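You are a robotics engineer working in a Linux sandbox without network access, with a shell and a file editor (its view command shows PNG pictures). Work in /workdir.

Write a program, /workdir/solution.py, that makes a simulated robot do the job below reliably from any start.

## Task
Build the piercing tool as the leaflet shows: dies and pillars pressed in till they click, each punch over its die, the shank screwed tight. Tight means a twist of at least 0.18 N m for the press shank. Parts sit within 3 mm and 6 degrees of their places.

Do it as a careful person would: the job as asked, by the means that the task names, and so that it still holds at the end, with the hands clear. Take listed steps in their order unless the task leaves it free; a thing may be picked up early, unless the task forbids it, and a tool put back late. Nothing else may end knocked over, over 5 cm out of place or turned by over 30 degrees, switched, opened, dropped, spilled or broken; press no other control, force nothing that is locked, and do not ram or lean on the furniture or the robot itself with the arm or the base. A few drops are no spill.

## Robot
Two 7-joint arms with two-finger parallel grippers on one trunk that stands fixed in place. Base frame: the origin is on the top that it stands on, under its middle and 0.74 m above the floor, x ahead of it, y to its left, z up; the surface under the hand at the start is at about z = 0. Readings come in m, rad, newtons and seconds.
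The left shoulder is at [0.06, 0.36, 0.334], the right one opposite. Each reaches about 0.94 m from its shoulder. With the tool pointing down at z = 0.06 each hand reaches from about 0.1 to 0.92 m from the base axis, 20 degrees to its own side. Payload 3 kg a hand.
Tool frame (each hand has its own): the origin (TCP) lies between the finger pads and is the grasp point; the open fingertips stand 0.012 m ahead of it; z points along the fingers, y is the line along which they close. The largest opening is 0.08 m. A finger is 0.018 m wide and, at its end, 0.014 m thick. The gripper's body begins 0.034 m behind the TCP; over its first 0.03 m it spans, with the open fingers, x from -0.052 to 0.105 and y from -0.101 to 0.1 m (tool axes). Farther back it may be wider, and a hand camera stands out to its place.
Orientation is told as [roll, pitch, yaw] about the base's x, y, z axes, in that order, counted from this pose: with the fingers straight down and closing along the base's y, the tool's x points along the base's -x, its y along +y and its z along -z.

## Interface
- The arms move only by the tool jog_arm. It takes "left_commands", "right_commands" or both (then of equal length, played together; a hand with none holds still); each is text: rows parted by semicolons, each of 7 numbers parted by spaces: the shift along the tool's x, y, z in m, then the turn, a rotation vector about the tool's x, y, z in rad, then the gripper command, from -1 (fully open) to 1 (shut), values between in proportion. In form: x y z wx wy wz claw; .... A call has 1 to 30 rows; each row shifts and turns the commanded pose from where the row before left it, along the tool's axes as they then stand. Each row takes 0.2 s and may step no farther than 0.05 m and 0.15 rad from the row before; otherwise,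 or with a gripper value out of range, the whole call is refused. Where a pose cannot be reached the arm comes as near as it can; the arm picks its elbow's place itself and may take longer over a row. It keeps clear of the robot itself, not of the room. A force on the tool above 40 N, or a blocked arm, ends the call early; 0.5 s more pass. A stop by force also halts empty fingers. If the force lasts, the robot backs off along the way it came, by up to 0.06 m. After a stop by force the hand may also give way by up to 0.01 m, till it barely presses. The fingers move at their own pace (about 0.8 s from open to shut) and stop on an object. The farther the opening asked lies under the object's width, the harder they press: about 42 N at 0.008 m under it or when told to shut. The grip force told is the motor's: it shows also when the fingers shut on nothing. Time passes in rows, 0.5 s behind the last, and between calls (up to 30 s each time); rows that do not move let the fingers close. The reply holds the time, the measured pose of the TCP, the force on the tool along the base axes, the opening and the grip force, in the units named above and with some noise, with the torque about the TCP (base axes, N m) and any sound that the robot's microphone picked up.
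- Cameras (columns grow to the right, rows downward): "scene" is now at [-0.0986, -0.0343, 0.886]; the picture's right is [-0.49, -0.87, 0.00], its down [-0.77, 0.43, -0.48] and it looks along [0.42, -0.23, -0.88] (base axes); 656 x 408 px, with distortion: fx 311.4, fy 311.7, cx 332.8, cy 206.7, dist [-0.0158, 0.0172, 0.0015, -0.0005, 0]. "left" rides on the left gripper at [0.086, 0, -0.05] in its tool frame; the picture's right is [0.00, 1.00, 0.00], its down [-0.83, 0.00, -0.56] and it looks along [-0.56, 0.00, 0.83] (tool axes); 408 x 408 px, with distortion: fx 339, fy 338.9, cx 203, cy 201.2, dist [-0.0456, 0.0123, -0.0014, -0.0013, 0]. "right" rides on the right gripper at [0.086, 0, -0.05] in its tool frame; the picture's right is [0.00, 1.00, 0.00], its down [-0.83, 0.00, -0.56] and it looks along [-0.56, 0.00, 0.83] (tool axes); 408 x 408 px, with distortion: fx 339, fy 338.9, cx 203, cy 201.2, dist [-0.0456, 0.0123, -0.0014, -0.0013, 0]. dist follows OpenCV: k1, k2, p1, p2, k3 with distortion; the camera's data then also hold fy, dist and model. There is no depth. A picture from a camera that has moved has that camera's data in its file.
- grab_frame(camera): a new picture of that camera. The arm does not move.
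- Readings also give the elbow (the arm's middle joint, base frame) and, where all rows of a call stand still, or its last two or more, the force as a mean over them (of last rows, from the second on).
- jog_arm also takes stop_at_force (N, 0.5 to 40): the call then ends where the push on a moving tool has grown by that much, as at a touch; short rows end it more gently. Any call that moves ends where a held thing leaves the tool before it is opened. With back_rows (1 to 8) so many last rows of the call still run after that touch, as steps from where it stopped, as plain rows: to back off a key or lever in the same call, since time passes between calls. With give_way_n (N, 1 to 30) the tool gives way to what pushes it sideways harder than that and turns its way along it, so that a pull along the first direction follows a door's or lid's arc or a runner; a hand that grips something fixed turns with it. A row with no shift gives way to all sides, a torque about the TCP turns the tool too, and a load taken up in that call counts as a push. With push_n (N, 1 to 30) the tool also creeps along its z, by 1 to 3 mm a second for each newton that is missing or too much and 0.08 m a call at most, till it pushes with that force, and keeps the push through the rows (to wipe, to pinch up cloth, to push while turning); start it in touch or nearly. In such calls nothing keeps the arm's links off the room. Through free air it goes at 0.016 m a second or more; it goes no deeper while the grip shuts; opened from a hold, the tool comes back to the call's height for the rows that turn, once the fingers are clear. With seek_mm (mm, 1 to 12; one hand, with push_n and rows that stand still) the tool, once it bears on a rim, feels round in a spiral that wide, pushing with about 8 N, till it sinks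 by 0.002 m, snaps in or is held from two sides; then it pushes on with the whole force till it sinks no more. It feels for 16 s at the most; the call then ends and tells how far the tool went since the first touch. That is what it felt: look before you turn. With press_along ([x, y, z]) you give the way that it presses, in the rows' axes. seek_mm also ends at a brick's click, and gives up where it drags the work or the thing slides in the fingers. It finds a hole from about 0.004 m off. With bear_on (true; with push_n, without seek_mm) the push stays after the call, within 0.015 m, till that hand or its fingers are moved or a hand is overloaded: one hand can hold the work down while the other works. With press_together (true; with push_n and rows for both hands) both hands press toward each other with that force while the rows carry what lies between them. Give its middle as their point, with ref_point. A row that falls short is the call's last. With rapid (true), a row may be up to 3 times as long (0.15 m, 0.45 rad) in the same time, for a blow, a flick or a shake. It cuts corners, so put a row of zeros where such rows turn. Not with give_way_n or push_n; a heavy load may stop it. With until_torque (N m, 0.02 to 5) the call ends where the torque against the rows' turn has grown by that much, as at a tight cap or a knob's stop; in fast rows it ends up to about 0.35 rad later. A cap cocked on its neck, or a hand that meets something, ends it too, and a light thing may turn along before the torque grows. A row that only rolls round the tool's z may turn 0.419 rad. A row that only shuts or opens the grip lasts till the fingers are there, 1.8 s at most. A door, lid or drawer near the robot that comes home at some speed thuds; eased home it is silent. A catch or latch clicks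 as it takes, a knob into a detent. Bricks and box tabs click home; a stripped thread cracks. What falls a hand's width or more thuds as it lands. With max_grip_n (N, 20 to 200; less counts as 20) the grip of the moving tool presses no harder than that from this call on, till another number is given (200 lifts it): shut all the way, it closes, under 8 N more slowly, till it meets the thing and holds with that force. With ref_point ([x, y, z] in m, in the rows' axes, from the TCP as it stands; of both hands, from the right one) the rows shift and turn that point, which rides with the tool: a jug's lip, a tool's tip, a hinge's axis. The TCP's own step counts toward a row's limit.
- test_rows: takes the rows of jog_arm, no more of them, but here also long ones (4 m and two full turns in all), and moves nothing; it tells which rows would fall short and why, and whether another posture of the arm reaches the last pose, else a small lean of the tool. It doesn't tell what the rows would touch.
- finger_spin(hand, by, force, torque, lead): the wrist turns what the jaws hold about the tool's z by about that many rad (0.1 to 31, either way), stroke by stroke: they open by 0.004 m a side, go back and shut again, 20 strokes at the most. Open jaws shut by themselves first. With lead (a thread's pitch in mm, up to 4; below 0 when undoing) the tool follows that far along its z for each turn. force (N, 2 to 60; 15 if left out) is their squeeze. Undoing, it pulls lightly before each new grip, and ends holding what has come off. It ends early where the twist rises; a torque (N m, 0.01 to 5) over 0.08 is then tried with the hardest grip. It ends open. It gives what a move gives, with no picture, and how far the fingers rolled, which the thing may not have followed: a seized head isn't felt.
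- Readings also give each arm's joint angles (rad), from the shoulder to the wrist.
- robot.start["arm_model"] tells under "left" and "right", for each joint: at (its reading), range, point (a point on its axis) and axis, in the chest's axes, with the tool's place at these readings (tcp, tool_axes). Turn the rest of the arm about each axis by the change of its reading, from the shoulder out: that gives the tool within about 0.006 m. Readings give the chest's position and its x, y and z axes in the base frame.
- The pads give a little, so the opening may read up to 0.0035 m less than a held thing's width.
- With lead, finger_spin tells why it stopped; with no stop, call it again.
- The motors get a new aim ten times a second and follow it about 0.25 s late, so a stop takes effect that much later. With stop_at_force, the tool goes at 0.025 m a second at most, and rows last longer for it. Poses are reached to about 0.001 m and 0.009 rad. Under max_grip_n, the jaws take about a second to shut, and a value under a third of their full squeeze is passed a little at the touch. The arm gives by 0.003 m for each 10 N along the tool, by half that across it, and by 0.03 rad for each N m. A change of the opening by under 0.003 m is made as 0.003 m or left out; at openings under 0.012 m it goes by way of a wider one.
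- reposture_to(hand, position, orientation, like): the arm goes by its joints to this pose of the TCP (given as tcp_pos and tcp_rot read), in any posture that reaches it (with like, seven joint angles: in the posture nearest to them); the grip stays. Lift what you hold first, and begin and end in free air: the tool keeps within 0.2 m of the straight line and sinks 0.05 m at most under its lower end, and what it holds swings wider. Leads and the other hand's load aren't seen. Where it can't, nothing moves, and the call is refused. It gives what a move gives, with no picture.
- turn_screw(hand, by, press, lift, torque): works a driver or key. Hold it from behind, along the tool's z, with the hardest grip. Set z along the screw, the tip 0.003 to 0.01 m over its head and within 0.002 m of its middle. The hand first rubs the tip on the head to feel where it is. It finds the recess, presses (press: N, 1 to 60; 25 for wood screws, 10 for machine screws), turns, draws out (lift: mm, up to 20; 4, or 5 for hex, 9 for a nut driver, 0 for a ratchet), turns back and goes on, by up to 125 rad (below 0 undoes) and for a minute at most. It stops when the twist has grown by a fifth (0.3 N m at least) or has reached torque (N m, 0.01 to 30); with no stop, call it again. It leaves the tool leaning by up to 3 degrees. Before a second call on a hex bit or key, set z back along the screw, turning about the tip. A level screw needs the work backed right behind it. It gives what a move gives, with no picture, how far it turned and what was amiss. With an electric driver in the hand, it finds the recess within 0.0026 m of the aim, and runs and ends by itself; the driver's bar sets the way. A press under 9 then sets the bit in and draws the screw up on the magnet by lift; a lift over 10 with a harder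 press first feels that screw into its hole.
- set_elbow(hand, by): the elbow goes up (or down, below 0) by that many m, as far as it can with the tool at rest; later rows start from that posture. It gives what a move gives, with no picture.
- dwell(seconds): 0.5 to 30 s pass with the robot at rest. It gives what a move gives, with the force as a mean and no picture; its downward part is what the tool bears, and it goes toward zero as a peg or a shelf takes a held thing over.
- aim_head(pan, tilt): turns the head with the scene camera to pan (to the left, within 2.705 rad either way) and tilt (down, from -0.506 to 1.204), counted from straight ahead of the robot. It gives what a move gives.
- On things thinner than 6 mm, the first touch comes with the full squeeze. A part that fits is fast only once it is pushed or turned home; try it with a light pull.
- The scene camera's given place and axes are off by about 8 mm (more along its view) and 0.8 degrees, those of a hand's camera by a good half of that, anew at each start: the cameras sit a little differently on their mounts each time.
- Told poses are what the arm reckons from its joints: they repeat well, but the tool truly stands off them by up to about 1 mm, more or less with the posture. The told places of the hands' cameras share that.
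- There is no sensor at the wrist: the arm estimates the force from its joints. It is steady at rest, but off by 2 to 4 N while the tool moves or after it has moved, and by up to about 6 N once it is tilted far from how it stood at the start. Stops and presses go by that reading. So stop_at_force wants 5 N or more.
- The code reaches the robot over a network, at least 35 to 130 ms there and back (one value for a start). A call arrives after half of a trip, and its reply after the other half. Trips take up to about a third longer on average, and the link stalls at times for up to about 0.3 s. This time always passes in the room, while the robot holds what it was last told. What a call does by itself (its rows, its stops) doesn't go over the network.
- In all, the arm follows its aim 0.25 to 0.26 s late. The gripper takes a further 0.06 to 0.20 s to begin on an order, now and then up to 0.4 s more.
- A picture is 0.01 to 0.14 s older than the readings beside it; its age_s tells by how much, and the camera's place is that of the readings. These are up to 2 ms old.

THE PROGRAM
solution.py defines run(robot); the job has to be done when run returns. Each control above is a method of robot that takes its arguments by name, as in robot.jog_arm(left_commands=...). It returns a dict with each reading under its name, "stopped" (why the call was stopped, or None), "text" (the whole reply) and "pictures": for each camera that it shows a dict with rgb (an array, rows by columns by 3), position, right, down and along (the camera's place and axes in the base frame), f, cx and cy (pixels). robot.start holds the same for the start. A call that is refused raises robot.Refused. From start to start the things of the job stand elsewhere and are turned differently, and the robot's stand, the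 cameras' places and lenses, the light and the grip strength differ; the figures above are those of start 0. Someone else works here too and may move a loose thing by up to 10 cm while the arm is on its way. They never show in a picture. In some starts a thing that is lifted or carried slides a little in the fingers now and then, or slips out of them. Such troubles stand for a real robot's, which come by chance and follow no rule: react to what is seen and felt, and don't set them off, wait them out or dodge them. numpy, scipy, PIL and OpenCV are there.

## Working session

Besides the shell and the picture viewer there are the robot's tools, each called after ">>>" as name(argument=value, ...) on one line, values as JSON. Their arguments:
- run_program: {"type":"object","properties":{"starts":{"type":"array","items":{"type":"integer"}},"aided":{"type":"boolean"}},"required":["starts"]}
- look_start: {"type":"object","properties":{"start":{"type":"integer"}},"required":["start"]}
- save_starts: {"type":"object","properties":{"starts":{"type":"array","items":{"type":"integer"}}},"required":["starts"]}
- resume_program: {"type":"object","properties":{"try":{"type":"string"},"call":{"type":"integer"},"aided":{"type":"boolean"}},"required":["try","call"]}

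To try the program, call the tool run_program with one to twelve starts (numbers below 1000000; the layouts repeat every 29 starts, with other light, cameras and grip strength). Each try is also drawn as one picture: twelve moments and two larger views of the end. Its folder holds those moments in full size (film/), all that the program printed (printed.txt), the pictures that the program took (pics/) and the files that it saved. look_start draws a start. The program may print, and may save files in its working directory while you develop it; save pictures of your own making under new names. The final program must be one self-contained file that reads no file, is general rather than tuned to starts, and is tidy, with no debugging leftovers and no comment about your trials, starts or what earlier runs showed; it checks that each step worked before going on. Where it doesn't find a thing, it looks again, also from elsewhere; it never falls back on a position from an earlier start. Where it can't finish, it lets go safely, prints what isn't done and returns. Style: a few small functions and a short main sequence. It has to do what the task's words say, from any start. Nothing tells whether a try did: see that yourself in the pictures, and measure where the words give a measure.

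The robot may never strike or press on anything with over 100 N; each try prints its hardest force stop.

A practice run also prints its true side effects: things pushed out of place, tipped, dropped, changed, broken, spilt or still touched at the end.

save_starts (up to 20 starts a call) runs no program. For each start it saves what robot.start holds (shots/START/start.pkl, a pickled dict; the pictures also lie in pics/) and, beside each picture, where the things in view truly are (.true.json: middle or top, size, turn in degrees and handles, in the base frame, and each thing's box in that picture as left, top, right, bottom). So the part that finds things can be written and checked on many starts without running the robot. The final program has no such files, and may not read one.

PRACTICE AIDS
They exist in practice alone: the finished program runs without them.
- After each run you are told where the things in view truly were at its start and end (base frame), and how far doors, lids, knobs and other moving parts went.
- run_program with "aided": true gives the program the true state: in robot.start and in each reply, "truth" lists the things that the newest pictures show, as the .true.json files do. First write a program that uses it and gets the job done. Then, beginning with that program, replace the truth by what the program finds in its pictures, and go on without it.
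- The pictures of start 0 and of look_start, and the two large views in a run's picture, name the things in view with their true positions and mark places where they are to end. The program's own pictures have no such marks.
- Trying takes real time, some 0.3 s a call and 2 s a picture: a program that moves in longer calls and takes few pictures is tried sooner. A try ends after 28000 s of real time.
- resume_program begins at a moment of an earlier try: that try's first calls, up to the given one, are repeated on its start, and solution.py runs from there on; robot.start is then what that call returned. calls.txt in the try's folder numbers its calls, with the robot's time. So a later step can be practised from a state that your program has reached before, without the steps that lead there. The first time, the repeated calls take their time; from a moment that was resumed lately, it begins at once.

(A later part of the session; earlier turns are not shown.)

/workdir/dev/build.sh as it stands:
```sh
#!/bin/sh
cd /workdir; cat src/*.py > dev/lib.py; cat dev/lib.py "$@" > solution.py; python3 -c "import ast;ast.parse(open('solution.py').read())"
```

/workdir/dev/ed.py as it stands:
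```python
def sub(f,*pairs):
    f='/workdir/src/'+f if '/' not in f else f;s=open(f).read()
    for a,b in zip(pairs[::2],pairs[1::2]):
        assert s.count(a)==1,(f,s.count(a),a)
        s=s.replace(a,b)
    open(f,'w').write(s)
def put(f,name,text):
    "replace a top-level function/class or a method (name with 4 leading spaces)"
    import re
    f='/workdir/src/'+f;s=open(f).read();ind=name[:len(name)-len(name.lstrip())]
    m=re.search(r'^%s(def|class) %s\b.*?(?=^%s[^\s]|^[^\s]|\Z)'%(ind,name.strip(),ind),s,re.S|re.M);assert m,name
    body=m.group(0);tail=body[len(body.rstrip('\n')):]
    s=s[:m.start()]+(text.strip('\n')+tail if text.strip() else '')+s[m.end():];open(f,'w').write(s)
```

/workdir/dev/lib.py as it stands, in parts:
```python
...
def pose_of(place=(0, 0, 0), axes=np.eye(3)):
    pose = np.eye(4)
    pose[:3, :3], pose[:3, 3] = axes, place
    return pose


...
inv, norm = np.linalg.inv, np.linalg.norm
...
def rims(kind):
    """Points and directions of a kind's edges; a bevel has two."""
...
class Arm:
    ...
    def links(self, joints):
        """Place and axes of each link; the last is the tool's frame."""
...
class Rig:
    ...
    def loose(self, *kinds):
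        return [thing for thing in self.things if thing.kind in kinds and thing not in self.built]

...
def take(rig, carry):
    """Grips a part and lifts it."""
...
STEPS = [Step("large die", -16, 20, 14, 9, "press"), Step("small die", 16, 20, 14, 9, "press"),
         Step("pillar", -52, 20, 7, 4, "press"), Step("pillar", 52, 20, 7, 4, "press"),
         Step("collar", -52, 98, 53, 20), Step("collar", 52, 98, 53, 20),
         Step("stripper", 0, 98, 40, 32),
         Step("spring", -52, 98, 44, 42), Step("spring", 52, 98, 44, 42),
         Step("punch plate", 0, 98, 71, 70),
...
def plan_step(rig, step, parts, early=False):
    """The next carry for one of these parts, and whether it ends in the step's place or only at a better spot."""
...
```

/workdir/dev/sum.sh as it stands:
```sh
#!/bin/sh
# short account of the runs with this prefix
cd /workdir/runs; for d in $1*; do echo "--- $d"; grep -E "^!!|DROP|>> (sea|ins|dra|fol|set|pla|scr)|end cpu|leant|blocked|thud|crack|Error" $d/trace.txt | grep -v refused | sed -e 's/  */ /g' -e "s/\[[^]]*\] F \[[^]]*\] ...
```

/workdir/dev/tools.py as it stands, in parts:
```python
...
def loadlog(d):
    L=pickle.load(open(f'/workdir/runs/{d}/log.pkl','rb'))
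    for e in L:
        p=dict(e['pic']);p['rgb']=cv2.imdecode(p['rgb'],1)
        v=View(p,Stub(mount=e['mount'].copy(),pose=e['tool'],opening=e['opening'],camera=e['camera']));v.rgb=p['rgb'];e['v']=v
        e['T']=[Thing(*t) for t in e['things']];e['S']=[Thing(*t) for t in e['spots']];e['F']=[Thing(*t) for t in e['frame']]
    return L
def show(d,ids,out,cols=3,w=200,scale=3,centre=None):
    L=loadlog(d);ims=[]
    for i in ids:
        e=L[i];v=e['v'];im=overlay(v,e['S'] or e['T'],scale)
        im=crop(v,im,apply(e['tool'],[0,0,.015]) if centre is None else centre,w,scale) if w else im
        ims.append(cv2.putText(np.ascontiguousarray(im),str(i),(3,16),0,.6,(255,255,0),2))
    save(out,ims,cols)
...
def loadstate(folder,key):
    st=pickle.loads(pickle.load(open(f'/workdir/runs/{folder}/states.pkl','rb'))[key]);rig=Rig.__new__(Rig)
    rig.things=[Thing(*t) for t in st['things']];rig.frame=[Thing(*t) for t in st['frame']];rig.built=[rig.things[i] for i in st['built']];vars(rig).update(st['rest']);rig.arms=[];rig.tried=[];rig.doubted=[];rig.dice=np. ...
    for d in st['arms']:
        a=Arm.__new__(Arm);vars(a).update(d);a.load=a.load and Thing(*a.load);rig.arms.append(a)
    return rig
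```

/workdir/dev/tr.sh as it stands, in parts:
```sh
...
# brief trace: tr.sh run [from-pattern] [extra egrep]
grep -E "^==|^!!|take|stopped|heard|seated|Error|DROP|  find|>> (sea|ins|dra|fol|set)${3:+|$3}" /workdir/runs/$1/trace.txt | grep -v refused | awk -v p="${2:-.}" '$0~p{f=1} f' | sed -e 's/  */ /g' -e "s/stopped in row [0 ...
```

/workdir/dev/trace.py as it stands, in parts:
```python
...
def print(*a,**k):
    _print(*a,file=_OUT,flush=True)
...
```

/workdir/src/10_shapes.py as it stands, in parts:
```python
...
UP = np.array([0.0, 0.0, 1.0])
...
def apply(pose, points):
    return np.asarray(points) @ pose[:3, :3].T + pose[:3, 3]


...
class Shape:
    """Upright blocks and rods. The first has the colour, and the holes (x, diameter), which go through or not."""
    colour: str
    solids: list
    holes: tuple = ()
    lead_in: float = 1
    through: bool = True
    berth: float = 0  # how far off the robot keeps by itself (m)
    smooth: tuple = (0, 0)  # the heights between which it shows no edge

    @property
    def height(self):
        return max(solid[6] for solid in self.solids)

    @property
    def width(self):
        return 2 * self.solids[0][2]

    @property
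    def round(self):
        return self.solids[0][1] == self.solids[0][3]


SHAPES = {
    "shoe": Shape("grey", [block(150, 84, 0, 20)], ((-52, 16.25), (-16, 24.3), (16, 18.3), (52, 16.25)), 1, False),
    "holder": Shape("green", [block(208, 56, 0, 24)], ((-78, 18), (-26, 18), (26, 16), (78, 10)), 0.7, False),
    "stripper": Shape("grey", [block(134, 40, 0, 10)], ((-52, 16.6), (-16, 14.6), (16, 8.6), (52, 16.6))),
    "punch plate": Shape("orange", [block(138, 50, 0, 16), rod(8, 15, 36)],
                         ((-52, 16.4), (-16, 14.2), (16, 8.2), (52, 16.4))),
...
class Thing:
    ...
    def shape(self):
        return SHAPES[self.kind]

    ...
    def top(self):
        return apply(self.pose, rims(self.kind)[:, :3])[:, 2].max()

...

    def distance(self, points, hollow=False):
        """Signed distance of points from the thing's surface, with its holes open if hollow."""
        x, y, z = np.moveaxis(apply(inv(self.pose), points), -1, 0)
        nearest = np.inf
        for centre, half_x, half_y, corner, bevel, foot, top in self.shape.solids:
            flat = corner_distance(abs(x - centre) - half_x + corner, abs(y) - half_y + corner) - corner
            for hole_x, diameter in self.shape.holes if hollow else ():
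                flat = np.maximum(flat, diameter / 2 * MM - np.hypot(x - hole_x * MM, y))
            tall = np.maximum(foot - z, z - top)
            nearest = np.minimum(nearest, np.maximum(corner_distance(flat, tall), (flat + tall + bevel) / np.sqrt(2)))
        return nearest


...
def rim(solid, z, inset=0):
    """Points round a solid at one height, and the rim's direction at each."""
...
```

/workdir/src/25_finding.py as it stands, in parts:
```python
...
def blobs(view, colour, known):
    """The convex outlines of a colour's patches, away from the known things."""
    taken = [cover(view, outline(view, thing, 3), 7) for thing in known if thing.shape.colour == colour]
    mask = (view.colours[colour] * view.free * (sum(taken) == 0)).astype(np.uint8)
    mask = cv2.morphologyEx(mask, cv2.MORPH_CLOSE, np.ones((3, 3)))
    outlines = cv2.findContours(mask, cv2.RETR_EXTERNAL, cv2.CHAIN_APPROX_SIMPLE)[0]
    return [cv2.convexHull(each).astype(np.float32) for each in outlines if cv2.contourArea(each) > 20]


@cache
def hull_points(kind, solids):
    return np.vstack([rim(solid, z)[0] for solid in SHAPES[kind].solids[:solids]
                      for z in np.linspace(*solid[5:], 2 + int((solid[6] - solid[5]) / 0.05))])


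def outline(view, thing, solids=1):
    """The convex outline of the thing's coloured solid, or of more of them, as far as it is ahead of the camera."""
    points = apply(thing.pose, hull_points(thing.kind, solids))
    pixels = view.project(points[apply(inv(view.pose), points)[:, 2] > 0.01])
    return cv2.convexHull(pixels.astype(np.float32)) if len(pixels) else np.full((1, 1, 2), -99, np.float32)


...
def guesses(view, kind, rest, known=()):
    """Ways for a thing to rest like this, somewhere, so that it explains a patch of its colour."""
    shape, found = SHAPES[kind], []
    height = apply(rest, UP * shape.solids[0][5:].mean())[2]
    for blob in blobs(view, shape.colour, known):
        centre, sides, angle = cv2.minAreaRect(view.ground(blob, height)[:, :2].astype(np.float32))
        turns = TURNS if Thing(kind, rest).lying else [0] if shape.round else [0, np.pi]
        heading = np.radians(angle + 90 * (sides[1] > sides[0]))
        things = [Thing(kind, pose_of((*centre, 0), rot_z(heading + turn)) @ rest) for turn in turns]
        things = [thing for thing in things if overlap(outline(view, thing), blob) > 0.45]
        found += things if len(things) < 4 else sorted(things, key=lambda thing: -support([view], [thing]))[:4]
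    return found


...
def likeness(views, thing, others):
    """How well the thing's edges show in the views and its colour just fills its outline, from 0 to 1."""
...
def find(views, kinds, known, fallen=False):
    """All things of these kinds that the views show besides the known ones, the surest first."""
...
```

View /workdir/tmp/a.png

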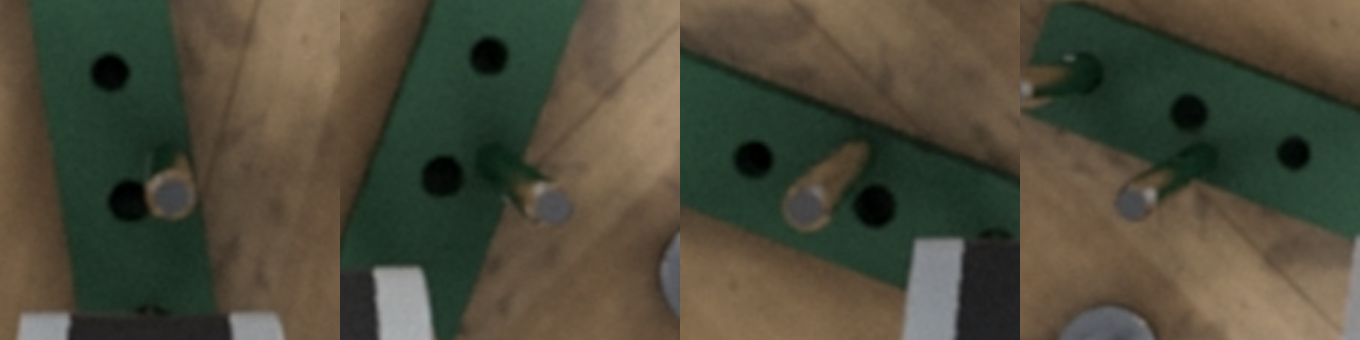

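```bash
cd /workdir/dev && python3 - <<'E'
from ed import *
sub('10_shapes.py','''    def distance(self, points, hollow=False):''','''    @property
    def face(self):
        """Which solid shows the colour: the first, but a standing pillar's sides only mirror the top."""
        return int(self.kind == "pillar" and not self.lying)

    def distance(self, points, hollow=False):''')
sub('25_finding.py','''def hull_points(kind, solids):
    return np.vstack([rim(solid, z)[0] for solid in SHAPES[kind].solids[:solids]
''','''def hull_points(kind, first, last):
    return np.vstack([rim(solid, z)[0] for solid in SHAPES[kind].solids[first:last + 1]
''','''def outline(view, thing, solids=1):
    """The convex outline of the thing's coloured solid, or of more of them, as far as it is ahead of the camera."""
    points = apply(thing.pose, hull_points(thing.kind, solids))
''','''def outline(view, thing, whole=False):
    """The convex outline of the thing's coloured solid, or of all of it, as far as it is ahead of the camera."""
    points = apply(thing.pose, hull_points(thing.kind, *((0, 2) if whole else (thing.face, thing.face))))
''','outline(view, thing, 3)','outline(view, thing, whole=True)',
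'''    height = apply(rest, UP * shape.solids[0][5:].mean())[2]
''','''    height = apply(rest, UP * shape.solids[Thing(kind, rest).face][5:].mean())[2]
''')
E
cd ..; sh dev/build.sh dev/trace.py; cat > tmp/e9.py <<'E'
import sys; sys.path[:0]=['/workdir/dev']
from tools import *
L=loadlog('033_start20');e=L[34];known=e['T']+e['F']
for ids in ([34],[34,35],[34,35,36,37]):
    V=[L[i]['v'] for i in ids];t=time.time()
    print(ids,[(f.kind,(f.place*1e3).round(1),f.lying,round(likeness(V,f,known),2)) for f in find(V,['pillar'],known,True)],time.time()-t)
E
python3 tmp/e9.py
```

```text
[34] [('pillar', array([178.1, -98.5,  24. ]), np.False_, np.float64(0.62))] 0.5765020847320557
[34, 35] [('pillar', array([178.2, -98.5,  24. ]), np.False_, np.float64(0.59))] 0.7500214576721191
[34, 35, 36, 37] [('pillar', array([178.6, -98.9,  24. ]), np.False_, np.float64(0.51))] 1.691666603088379
```

>>> run_program(starts=[36,38,44,45,46,48], aided=true)

```text
start 36: the program ran to its end; ended at 1352 s after 577 calls; force stops 0; side effects: none; picture: runs/034_start36/film.png
truly, at the start (base frame, m): die shoe middle [0.356, -0.19, 0.01], turned 138.0 degrees; stripper collar middle [0.631, -0.368, 0.006], turned 28.0 degrees; blue die spring middle [0.687, -0.4, 0.014], turned 13.0 degrees; stripper collar middle [0.317, -0.515, 0.006], turned -61.0 degrees; blue die spring middle [0.355, -0.394, 0.014], turned 178.0 degrees; large piercing punch middle [0.199, -0.322, 0.031], turned 37.0 degrees; small piercing punch middle [0.188, -0.272, 0.031], turned 35.0 degrees; black stripper plate middle [0.443, -0.36, 0.005], turned -44.0 degrees; orange punch plate middle [0.526, -0.28, 0.018], turned 15.0 degrees; guide pillar middle [0.138, 0.012, 0.052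], turned -46.0 degrees; guide pillar middle [0.174, -0.025, 0.052], turned -46.0 degrees; large die button middle [0.298, -0.272, 0.01], turned -166.0 degrees; small die button middle [0.337, -0.052, 0.01], turned 174.0 degrees; press shank middle [0.149, -0.163, 0.018], turned 122.0 degrees; piercing tool leaflet middle [0.571, -0.021, 0.133], turned -48.0 degrees
truly, at the end (base frame, m): die shoe middle [0.356, -0.19, 0.01], turned 138.0 degrees; blue die spring middle [0.317, -0.156, 0.056], turned 17.0 degrees; large piercing punch middle [0.368, -0.201, 0.065], turned 4.0 degrees; black stripper plate middle [0.356, -0.191, 0.037], turned 138.0 degrees; orange punch plate middle [0.356, -0.191, 0.088], turned 139.0 degrees; guide pillar middle [0.317, -0.156, 0.051], turned 34.0 degrees; guide pillar middle [0.395, -0.225, 0.051], turned 78.0 degrees; press shank middle [0.356, -0.191, 0.114], turned 17.0 degrees

start 38: the program ran to its end; ended at 1628 s after 805 calls; force stops 1, the hardest at 40 N; side effects: none; picture: runs/034_start38/film.png
truly, at the start (base frame, m): die shoe middle [0.341, -0.234, 0.01], turned -58.0 degrees; stripper collar middle [0.678, -0.362, 0.006], turned 156.0 degrees; stripper collar middle [0.4, -0.498, 0.006], turned 19.0 degrees; blue die spring middle [0.574, -0.493, 0.014], turned -54.0 degrees; large piercing punch middle [0.19, -0.23, 0.031], turned 71.0 degrees; black stripper plate middle [0.41, -0.425, 0.005], turned -40.0 degrees; orange punch plate middle [0.514, -0.335, 0.018], turned -19.0 degrees; guide pillar middle [0.187, 0.037, 0.052], turned -52.0 degrees; guide pillar middle [0.219, -0.004, 0.052], turned -52.0 degrees; large die button middle [0.24, -0.325, 0.01],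 turned -77.0 degrees; small die button middle [0.453, -0.168, 0.01], turned -58.0 degrees; press shank middle [0.009, -0.129, 0.018], turned 65.0 degrees; piercing tool leaflet middle [0.569, -0.026, 0.133], turned -49.0 degrees; pillar and punch holder middle [0.235, -0.024, 0.012], turned -52.0 degrees; reducer leaflet middle [0.605, 0.323, 0.133], turned 135.0 degrees
truly, at the end (base frame, m): die shoe middle [0.342, -0.235, 0.01], turned -58.0 degrees; large piercing punch middle [0.334, -0.221, 0.065], turned -153.0 degrees; black stripper plate middle [0.342, -0.235, 0.037], turned -58.0 degrees; orange punch plate middle [0.342, -0.235, 0.088], turned -58.0 degrees; press shank middle [0.009, -0.129, 0.018], turned 65.0 degrees

start 44: the program ran to its end; ended at 1487 s after 677 calls; force stops 1, the hardest at 40 N; side effects: none; picture: runs/034_start44/film.png
truly, at the start (base frame, m): die shoe middle [0.339, -0.261, 0.01], turned -39.0 degrees; stripper collar middle [0.45, -0.138, 0.006], turned -8.0 degrees; stripper collar middle [0.589, -0.538, 0.006], turned 75.0 degrees; blue die spring middle [0.38, -0.38, 0.014], turned 44.0 degrees; large piercing punch middle [0.372, -0.117, 0.031], turned -129.0 degrees; small piercing punch middle [0.394, -0.189, 0.031], turned -100.0 degrees; black stripper plate middle [0.361, -0.486, 0.005], turned 52.0 degrees; orange punch plate middle [0.559, -0.346, 0.018], turned -157.0 degrees; guide pillar middle [0.169, 0.0, 0.052], turned -50.0 degrees; guide pillar middle [0.202, -0.04, 0.052], turned -50.0 degrees; large die button middle [0.174, -0.175, 0.01], turned 16.0 degrees; small die button middle [0.098, -0.179, 0.01], turned -58.0 degrees; press shank middle [0.131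, -0.112, 0.018], turned 170.0 degrees; piercing tool leaflet middle [0.546, -0.026, 0.133], turned -45.0 degrees; reducer leaflet middle [0.605, 0.323, 0.133], turned 135.0 degrees
truly, at the end (base frame, m): die shoe middle [0.339, -0.262, 0.01], turned -39.0 degrees; blue die spring middle [0.298, -0.228, 0.056], turned -87.0 degrees; large piercing punch middle [0.326, -0.252, 0.065], turned -139.0 degrees; black stripper plate middle [0.339, -0.262, 0.037], turned -39.0 degrees; orange punch plate middle [0.339, -0.262, 0.088], turned -39.0 degrees; guide pillar middle [0.299, -0.229, 0.051], turned -9.0 degrees; guide pillar middle [0.379, -0.295, 0.051], turned 11.0 degrees; press shank middle [0.339, -0.262, 0.114], turned -128.0 degrees

start 45: the program ran to its end; ended at 1496 s after 645 calls; force stops 0; side effects: none; picture: runs/034_start45/film.png
truly, at the start (base frame, m): die shoe middle [0.13, 0.171, 0.01], turned 35.0 degrees; stripper collar middle [0.338, -0.372, 0.006], turned 82.0 degrees; blue die spring middle [-0.011, -0.091, 0.014], turned -137.0 degrees; stripper collar middle [0.165, -0.069, 0.006], turned 98.0 degrees; blue die spring middle [0.345, -0.297, 0.014], turned -67.0 degrees; large piercing punch middle [0.223, 0.003, 0.031], turned -77.0 degrees; small piercing punch middle [0.231, -0.053, 0.031], turned 129.0 degrees; black stripper plate middle [0.183, -0.194, 0.005], turned -104.0 degrees; orange punch plate middle [0.37, -0.191, 0.018], turned 89.0 degrees; guide pillar middle [0.261, 0.282, 0.052], turned -89.0 degrees; guide pillar middle [0.262, 0.23, 0.052], turned -89.0 degrees; large die button middle [0.315, 0.002, 0.01], turned 57.0 degrees; small die button middle [0.373, 0.252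, 0.01], turned 148.0 degrees; press shank middle [0.378, 0.189, 0.018], turned -176.0 degrees; piercing tool leaflet middle [0.559, -0.004, 0.133], turned -88.0 degrees; pillar and punch holder middle [0.262, 0.204, 0.012], turned -89.0 degrees
truly, at the end (base frame, m): die shoe middle [0.131, 0.172, 0.01], turned 35.0 degrees; blue die spring middle [0.174, 0.201, 0.056], turned -70.0 degrees; blue die spring middle [0.088, 0.142, 0.056], turned -15.0 degrees; black stripper plate middle [0.131, 0.172, 0.037], turned 35.0 degrees; orange punch plate middle [0.131, 0.171, 0.088], turned 35.0 degrees; guide pillar middle [0.088, 0.142, 0.051], turned 6.0 degrees; guide pillar middle [0.174, 0.201, 0.051], turned -99.0 degrees; large die button middle [0.118, 0.162, 0.019], turned -9.0 degrees; small die button middle [0.144, 0.181, 0.019], turned -162.0 degrees; press shank middle [0.131, 0.171, 0.114], turned -26.0 degrees

start 46: the program ran to its end; ended at 631 s after 315 calls; force stops 0; side effects: pt stripper is still touched; picture: runs/034_start46/film.png
truly, at the start (base frame, m): die shoe middle [0.379, -0.198, 0.01], turned 156.0 degrees; stripper collar middle [0.489, -0.571, 0.006], turned -115.0 degrees; blue die spring middle [0.505, -0.315, 0.014], turned -119.0 degrees; stripper collar middle [0.273, -0.242, 0.006], turned 26.0 degrees; blue die spring middle [0.332, -0.38, 0.014], turned 106.0 degrees; large piercing punch middle [0.291, -0.008, 0.031], turned -85.0 degrees; small piercing punch middle [0.114, 0.046, 0.031], turned -131.0 degrees; black stripper plate middle [0.21, -0.317, 0.005], turned 177.0 degrees; orange punch plate middle [0.618, -0.338, 0.018], turned 78.0 degrees; guide pillar middle [0.16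, -0.013, 0.052], turned -50.0 degrees; guide pillar middle [0.193, -0.053, 0.052], turned -50.0 degrees; large die button middle [0.1, -0.141, 0.01], turned -123.0 degrees; small die button middle [0.323, -0.28, 0.01], turned -115.0 degrees; press shank middle [0.228, 0.046, 0.018], turned 136.0 degrees; piercing tool leaflet middle [0.53, -0.005, 0.133], turned -37.0 degrees; pillar and punch holder middle [0.21, -0.073, 0.012], turned -50.0 degrees
truly, at the end (base frame, m): die shoe middle [0.382, -0.185, 0.01], turned 143.0 degrees; stripper collar middle [0.34, -0.154, 0.026], turned 44.0 degrees; blue die spring middle [0.505, -0.315, 0.014], turned -119.0 degrees; stripper collar middle [0.422, -0.217, 0.026], turned -88.0 degrees; blue die spring middle [0.332, -0.38, 0.014], turned 106.0 degrees; large piercing punch middle [0.291, -0.008, 0.031], turned -85.0 degrees; small piercing punch middle [0.114, 0.046, 0.031], turned -131.0 degrees; black stripper plate middle [-0.297, 0.738, 0.508], turned 135.0 degrees; orange punch plate middle [0.618, -0.338, 0.018], turned 78.0 degrees; guide pillar middle [0.34, -0.153, 0.051], turned 22.0 degrees; guide pillar middle [0.423, -0.217, 0.051], turned 67.0 degrees; large die button middle [0.394, -0.195, 0.019], turned -143.0 degrees; small die button middle [0.369, -0.175, 0.019], turned -109.0 degrees; press shank middle [0.228, 0.046, 0.018], turned 136.0 degrees

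start 48: the program ran to its end; ended at 1266 s after 564 calls; force stops 1, the hardest at 40 N; side effects: none; picture: runs/034_start48/film.png
truly, at the start (base frame, m): die shoe middle [0.271, 0.165, 0.01], turned -133.0 degrees; stripper collar middle [0.2, 0.073, 0.006], turned -47.0 degrees; blue die spring middle [0.218, 0.028, 0.014], turned -34.0 degrees; stripper collar middle [0.226, -0.045, 0.006], turned 104.0 degrees; blue die spring middle [0.287, 0.342, 0.014], turned 89.0 degrees; large piercing punch middle [0.363, 0.34, 0.031], turned -108.0 degrees; small piercing punch middle [0.471, 0.247, 0.031], turned -49.0 degrees; black stripper plate middle [0.169, 0.243, 0.005], turned -118.0 degrees; orange punch plate middle [0.127, -0.168, 0.018], turned -144.0 degrees; guide pillar middle [0.501, 0.37, 0.052], turned -132.0 degrees; guide pillar middle [0.466, 0.331, 0.052], turned -132.0 degrees; large die button middle [0.482, 0.199, 0.01], turned 35.0 degrees; small die button middle [0.137, 0.101, 0.01], turned -70.0 degrees; press shank middle [0.369, 0.108, 0.018], turned -73.0 degrees; piercing tool leaflet middle [0.529, -0.002, 0.133], turned -146.0 degrees; pillar and punch holder middle [0.449, 0.312, 0.012], turned -132.0 degrees
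truly, at the end (base frame, m): die shoe middle [0.271, 0.166, 0.01], turned -133.0 degrees; blue die spring middle [0.235, 0.127, 0.056], turned -127.0 degrees; blue die spring middle [0.306, 0.204, 0.056], turned 35.0 degrees; large piercing punch middle [0.282, 0.177, 0.065], turned -166.0 degrees; black stripper plate middle [0.271, 0.165, 0.037], turned -133.0 degrees; orange punch plate middle [0.271, 0.165, 0.088], turned -132.0 degrees; guide pillar middle [0.235, 0.128, 0.051], turned 91.0 degrees; guide pillar middle [0.306, 0.204, 0.051], turned 92.0 degrees; large die button middle [0.282, 0.177, 0.019], turned -55.0 degrees; press shank middle [0.271, 0.165, 0.114], turned -27.0 degrees
```

```bash
cd /workdir; sh dev/sum.sh 034 16; awk '/== stripper/{f=1} f' runs/034_start46/trace.txt | sed -e 's/  */ /g' -e "s/stopped in row [0-9]* ([a-z]* hand): //" | cut -c1-200 | head -44
```

```text
--- 034_start36
!! #283 the collar slipped out; >> search #284;!! #300 the collar slipped out; >> search #300;end cpu181;
--- 034_start38
!! #256 the collar slipped out; >> search #256;!! #385 the spring slipped out; >> search #386;!! #519 the fingers missed the shank; >> search #519;!! #537 the fingers missed the shank; >> search #537;!! #547 there is no way for the left arm;!! #626 the fingers missed the shank; >> search #626;!! #646 the fingers missed the shank; >> search #646;!! #689 the left arm did not get through;!! #693 the left arm did not get through;!! #694 the left arm did not get through;
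--- 034_start44
 >> set_down #126;!! #260 the pillar slipped out; >> search #260; >> inspect #263; >> inspect #272; >> set_down #327;end cpu224;
--- 034_start45
!! #319 the stripper slipped out; >> search #319;!! #329 the stripper is not where it was; >> search #329;!! #381 the spring slipped out; >> search #382;end cpu331;
--- 034_start46
!! #310 the shoe is not where it was;!! #310 there is nowhere to put the stripper;!! #310 the stripper could not be built in;!! #310 there is nowhere to put the stripper;end cpu146;
--- 034_start48
 >> plan_clearing #49; >> drag #49; >> search #58;end cpu205;
== stripper 0 call 290 cpu100
 take left stripper [ 210. -316.7 0. ] slant -0.25 cost 4.7+1.6
 #291 jog l t552 [-267.6 769.4 520.5] F [ 0.5 0.5 -0.6] w54.6 sl0.79 
 #292 rep r t555 [ 472.7 -578.4 258.8] F [0.3 0.7 1.6] w34.7 sl0.65 
 #293 rep r t557 [ 50.2 -876.9 387.2] F [0.5 2.1 0.6] w34.7 sl0.99 
 #294 rep r t560 [-414.1 -584.6 520.8] F [-0.3 1.7 0.3] w34.7 sl0.28 
 #295 rep l t564 [ 43.7 928.2 495.3] F [-0.2 0.3 -0.1] w54.6 sl1.15 {'OFF': ([-1.66, -0.02, 0.07, 1.7, -0.02, 1.4, -0.39], [-1.51, -0.02, -0.08, 1.7, -0.03, 1.4, -0.39])}
 #296 rep l t567 [516.2 806.8 467.3] F [-0.3 1.3 0.2] w54.6 sl1.08 
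 #297 rep l t569 [759.3 216.4 425.5] F [-0.2 1. -0.4] w54.6 sl0.93 
 #298 rep l t572 [ 211. -316.1 139.8] F [-1.3 1.3 0.1] w54.6 sl0.98 
 spot v48 stripper 0.69 [-0.3 0.3 0. -0. 0. -8. ]
 #301 jog l t577 [ 209.2 -316.9 36.3] F [-0.4 1.4 0.7] w54.6 sl0.80 
 spot v49 stripper 0.74 [ 0.1 -0.3 0. 0. 0. -0. ]
 #304 jog l t581 [ 209.8 -317. 14.9] F [-0.1 0.8 -0.1] w54.6 sl0.76 
 #305 jog l t582 [ 210. -317.1 15.2] F [-0.3 1.5 1.5] w39.8 sl0.76 
 #306 jog l t584 [ 210.2 -316.4 38.8] F [-1.4 0.9 -3.5] w39.8 foot [ 209.9 -316.4 23.6] sl0.81 
 #307 jog l t586 [ 210.5 -316.5 138.2] F [ 0.3 1.2 -3.3] w39.8 foot [ 210.2 -316.5 123. ] sl0.98 
 #308 rep l t588 [ 378.7 -199.4 139.5] F [-2.9 -4. -2.9] w40.2 foot [ 378.4 -199.4 124.3] sl1.10 
 spot v50 stripper 0.13 [-0.4 0.2 0.2 0.2 2.8 -0.5]
 spot v50 stripper 0.16 [-0. 0.1 2. -0.1 -5.1 5.4]
 spot v50 stripper 0.19 [-2.2 0.1 -1.1 -0.4 86.7 6.1]
 spot v50 stripper 0.60 [-12.2 -0. -9.9 2.1 259.7 -14.7]
 spot v50 shoe 0.26 [ 4.3 16.3 0.2 0. 0. 0.1]
!! #310 the shoe is not where it was
stripper: the shoe is not where it was
!! #310 there is nowhere to put the stripper
stripper: there is nowhere to put the stripper
!! #310 there is nowhere to put the stripper
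stripper: there is nowhere to put the stripper
!! #310 there is nowhere to put the stripper
stripper: there is nowhere to put the stripper
!! #310 there is nowhere to put the stripper
stripper: there is nowhere to put the stripper
!! #310 there is nowhere to put the stripper
stripper: there is nowhere to put the stripper
!! #310 there is nowhere to put the stripper
stripper: there is nowhere to put the stripper
!! #310 there is nowhere to put the stripper
stripper: there is nowhere to put the stripper
!! #310 there is nowhere to put the stripper
stripper: there is nowhere to put the stripper
!! #310 there is nowhere to put the stripper
stripper: there is nowhere to put the stripper
!! #310 there is nowhere to put the stripper
```

```bash
cd /workdir; cat > tmp/e10.py <<'E'
import sys; sys.path[:0]=['/workdir/dev']
from tools import *
L=loadlog('034_start46')
for i in (47,48,49,50):
    print(i,L[i]['call'],[(t['name'],t['centre'],t['yaw'],t['tilt']) for t in L[i]['truth'] if 'shoe' in t['name'] or 'black' in t['name']])
show('034_start46',[49,50],'tmp/a.png',2,0,2)
rig=loadstate('034_start46',290)
c,f=plan_step(rig,STEPS[6],rig.loose('stripper'));a=c.take.arm;print(c.take.posture.round(2),c.put.posture.round(2))
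r2=loadstate('034_start46','T310');print(r2.arms[0].joints.round(2))
for q in np.linspace(c.take.posture,c.put.posture,9):
    P=pose_of(*a.links(q)[-1])@inv(c.grip);p=apply(P,rims('stripper')[:,:3]);print((P[:3,3]*1e3).round(),(p[:,2].min()*1e3).round(),round(np.degrees(np.arctan2(P[1,0],P[0,0]))),min(t.distance(p).min() for t in rig.built).round(3))
E
python3 tmp/e10.py
```

```text
47 290 [('die shoe', [0.379, -0.199, 0.01], 157.0, 0), ('black stripper plate', [0.21, -0.317, 0.005], 177.0, 0)]
48 300 [('die shoe', [0.379, -0.199, 0.01], 157.0, 0), ('black stripper plate', [0.21, -0.317, 0.005], 177.0, 0)]
49 303 [('die shoe', [0.379, -0.199, 0.01], 157.0, 0), ('black stripper plate', [0.21, -0.317, 0.005], 177.0, 0)]
50 310 [('die shoe', [0.381, -0.186, 0.01], 143.0, 0), ('black stripper plate', [0.38, -0.2, 0.125], 159.0, 37)]
[ 1.03  0.74  0.34  1.53  0.01  0.99 -1.91] [ 0.89  0.63  0.15  1.64  0.06  1.08 -2.57]
[ 0.85  0.64  0.2   1.65  0.04  1.07 -2.55]
[ 210. -317.  123.] 123.0 177 0.131
[ 233. -305.  122.] 122.0 174 0.114
[ 256. -292.  122.] 121.0 172 0.1
[ 278. -278.  121.] 120.0 169 0.086
[ 299. -264.  121.] 120.0 166 0.069
[ 320. -249.  121.] 120.0 164 0.05
[ 340. -233.  122.] 121.0 161 0.032
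[ 360. -216.  123.] 122.0 159 0.024
[ 379. -199.  124.] 124.0 156 0.026
```

View /workdir/tmp/a.png

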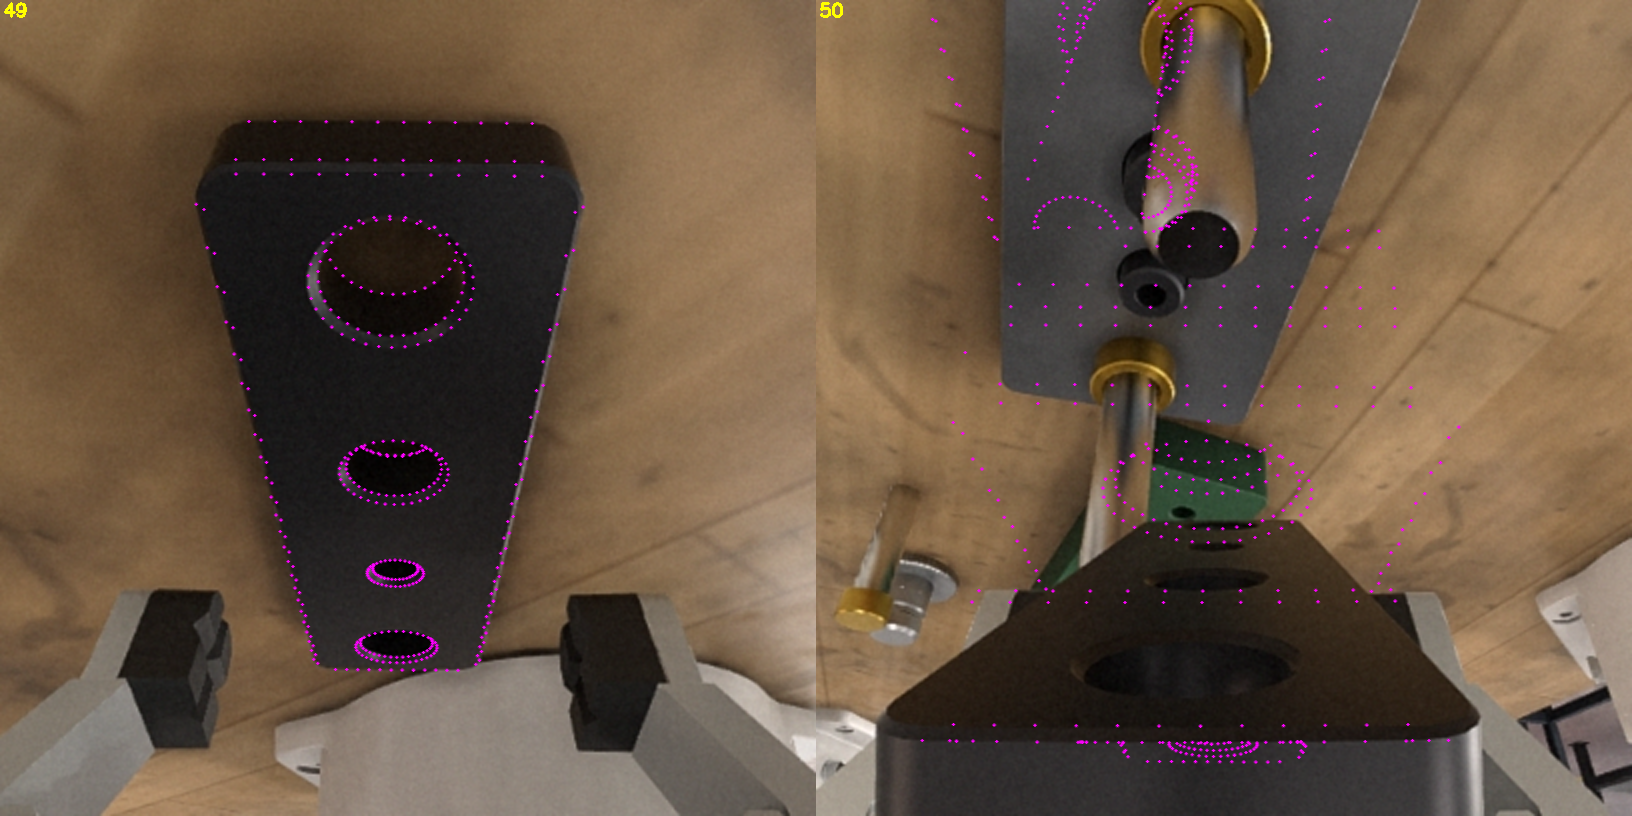

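```bash
cd /workdir; awk '/== shank/{f=1} f' runs/034_start38/trace.txt | sed -e 's/  */ /g' -e "s/stopped in row [0-9]* ([a-z]* hand): //" | cut -c1-200 | grep -v refused | head -24;  awk '/== shank/{f=1} f' runs/034_start38/trace.txt | grep -E "take|^!!" | grep -v refused | cut -c1-100; python3 - <<'E'
import sys; sys.path[:0]=['/workdir/dev']
from tools import *
L=loadlog('034_start38');ids=[i for i,e in enumerate(L) if 508<e['call']<519];print(ids);show('034_start38',ids[-2:],'tmp/a.png',2,0,2)
E
```

```text
== shank 0 call 502 cpu189
 take left shank [ 8.4 -129.4 0. ] slant 0.00 cost 2.7+0.3
 #503 jog l t985 [ 299.2 -250.1 191.6] F [ 0. -1.2 -0.6] w38.9 sl0.80 
 #504 rep r t987 [-168.5 -832.6 520.9] F [-1.3 0.4 -0.5] w33.9 sl0.89 
 #505 rep r t989 [ 176.4 -872.9 521.2] F [-1.4 -0.1 -1.3] w33.9 sl1.15 
 #506 rep l t994 [ 370.4 -156.2 200.2] F [-1.1 0.3 0.3] w38.9 sl1.08 
 #507 rep l t996 [ 374.7 -112.3 200.4] F [-0.2 -1. -1. ] w38.9 sl0.98 
 #508 rep l t998 [ 296.6 -122.4 164.3] F [ 0.7 0.6 -0.3] w38.9 sl0.91 
 #509 rep l t1000 [ 89.4 -133.8 155.2] F [ 0.6 0.5 -0.2] w38.9 sl0.76 
 #510 rep l t1002 [ 50. -129.9 140.3] F [ 0.9 -0.3 -0.4] w38.9 sl0.72 
 #511 jog l t1004 [ 29.4 -129.1 141. ] F [ 0.1 -0.4 -0.9] w38.9 sl0.70 
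 #512 jog l t1005 [ 9.2 -129.6 145.8] F [ 0.9 -0.1 -0.8] w38.9 sl0.69 
 spot v82 shank 0.50 [-0.1 0.6 0. 0. 0. 0. ]
 #515 jog l t1009 [ 8.6 -129. 62.5] F [-1.2 0.3 0.8] w38.9 sl0.60 
 spot v83 shank 0.50 [-0. 0.4 0. 0. 0. 0. ]
 #518 jog l t1013 [ 9.2 -129.2 43.5] F [-0.7 0.2 -0.1] w38.9 sl0.24 
 #519 jog l t1015 [ 9.6 -129.4 146.4] F [-0.3 -0.4 -1.2] w38.9 sl0.38 
!! #519 the fingers missed the shank
shank: the fingers missed the shank
 >> search #519
 #520 rep l t1021 [196.5 -81.1 189.1] F [-0.3 0.5 -1.5] w38.9 sl0.71 
 #521 rep l t1024 [185.8 -46.6 184.7] F [-0.4 -0.1 -2. ] w38.9 sl0.84 
 #522 rep l t1026 [136.2 -72.9 212.4] F [0. 0.5 0.3] w38.9 sl0.83 
 #523 rep l t1028 [ 73.8 -98.4 264.5] F [-0.5 -0.1 0.7] w38.9 sl0.79 {'OFF': ([1.16, -0.02, 0.28, 2.24, 0.29, 1.23, 0.63], [1.38, -0.02, 0.06, 2.25, 0.29, 1.23, 0.63])}
  take left shank [   8.4 -129.4    0. ] slant 0.00 cost 2.7+0.3
!! #519 the fingers missed the shank
  take left shank [   7.9 -131.3    0. ] slant 0.00 cost 2.7+0.2
!! #537 the fingers missed the shank
!! #547 there is no way for the left arm
!! #547 there is no way for the left arm
  take left shank [   7.7 -128.9    0. ] slant 0.00 cost 3.5+0.2
!! #626 the fingers missed the shank
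  take left shank [   6.8 -130.     0. ] slant 0.00 cost 3.8+0.2
!! #646 the fingers missed the shank
!! #689 the left arm did not get through
!! #693 the left arm did not get through
!! #694 the left arm did not get through
!! #695 the left arm did not get through
!! #696 the left arm did not get through
!! #697 the left arm did not get through
!! #698 the left arm did not get through
!! #698 there is no way for the left arm
!! #698 there is no way for the left arm
!! #698 there is no way for the left arm
!! #698 there is no way for the left arm
!! #699 the left arm did not get through
!! #700 the left arm did not get through
!! #700 there is no way for the left arm
  take left shank [   6.3 -129.6    0. ] slant 0.00 cost 4.3+0.2
!! #701 the left arm did not get through
  take left shank [   6.3 -129.6    0. ] slant 0.00 cost 6.6+0.2
!! #702 the left arm did not get through
  take left shank [   6.3 -129.6    0. ] slant 0.50 cost 4.4+2.4
!! #703 the left arm did not get through
  take left shank [   6.3 -129.6    0. ] slant -0.25 cost 5.1+1.7
!! #704 the left arm did not get through
  take left shank [   6.3 -129.6   -0. ] slant -0.25 cost 5.1+1.5
!! #705 the left arm did not get through
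  take left shank [   6.3 -129.6   -0. ] slant -0.00 cost 8.3+0.2
!! #706 the left arm did not get through
  take left shank [   6.3 -129.6   -0. ] slant 0.50 cost 5.5+2.1
!! #707 the left arm did not get through
  take left shank [   6.3 -129.6   -0. ] slant -0.00 cost 8.5+0.2
!! #708 the left arm did not get through
  take left shank [   6.3 -129.6   -0. ] slant 0.00 cost 10.6+0.2
!! #709 the left arm did not get through
  take right shank [   6.3 -129.6   -0. ] slant 0.25 cost 6.9+3.0
!! #710 there is no way for the left arm
  take left shank [   6.3 -129.6   -0. ] slant 0.00 cost 10.7+0.2
!! #711 the left arm did not get through
  take left shank [   6.3 -129.6   -0. ] slant 0.75 cost 7.0+3.4
!! #712 the left arm did not get through
!! #712 the shank could not be built in
!! #713 the left arm did not get through
[82, 83]
```

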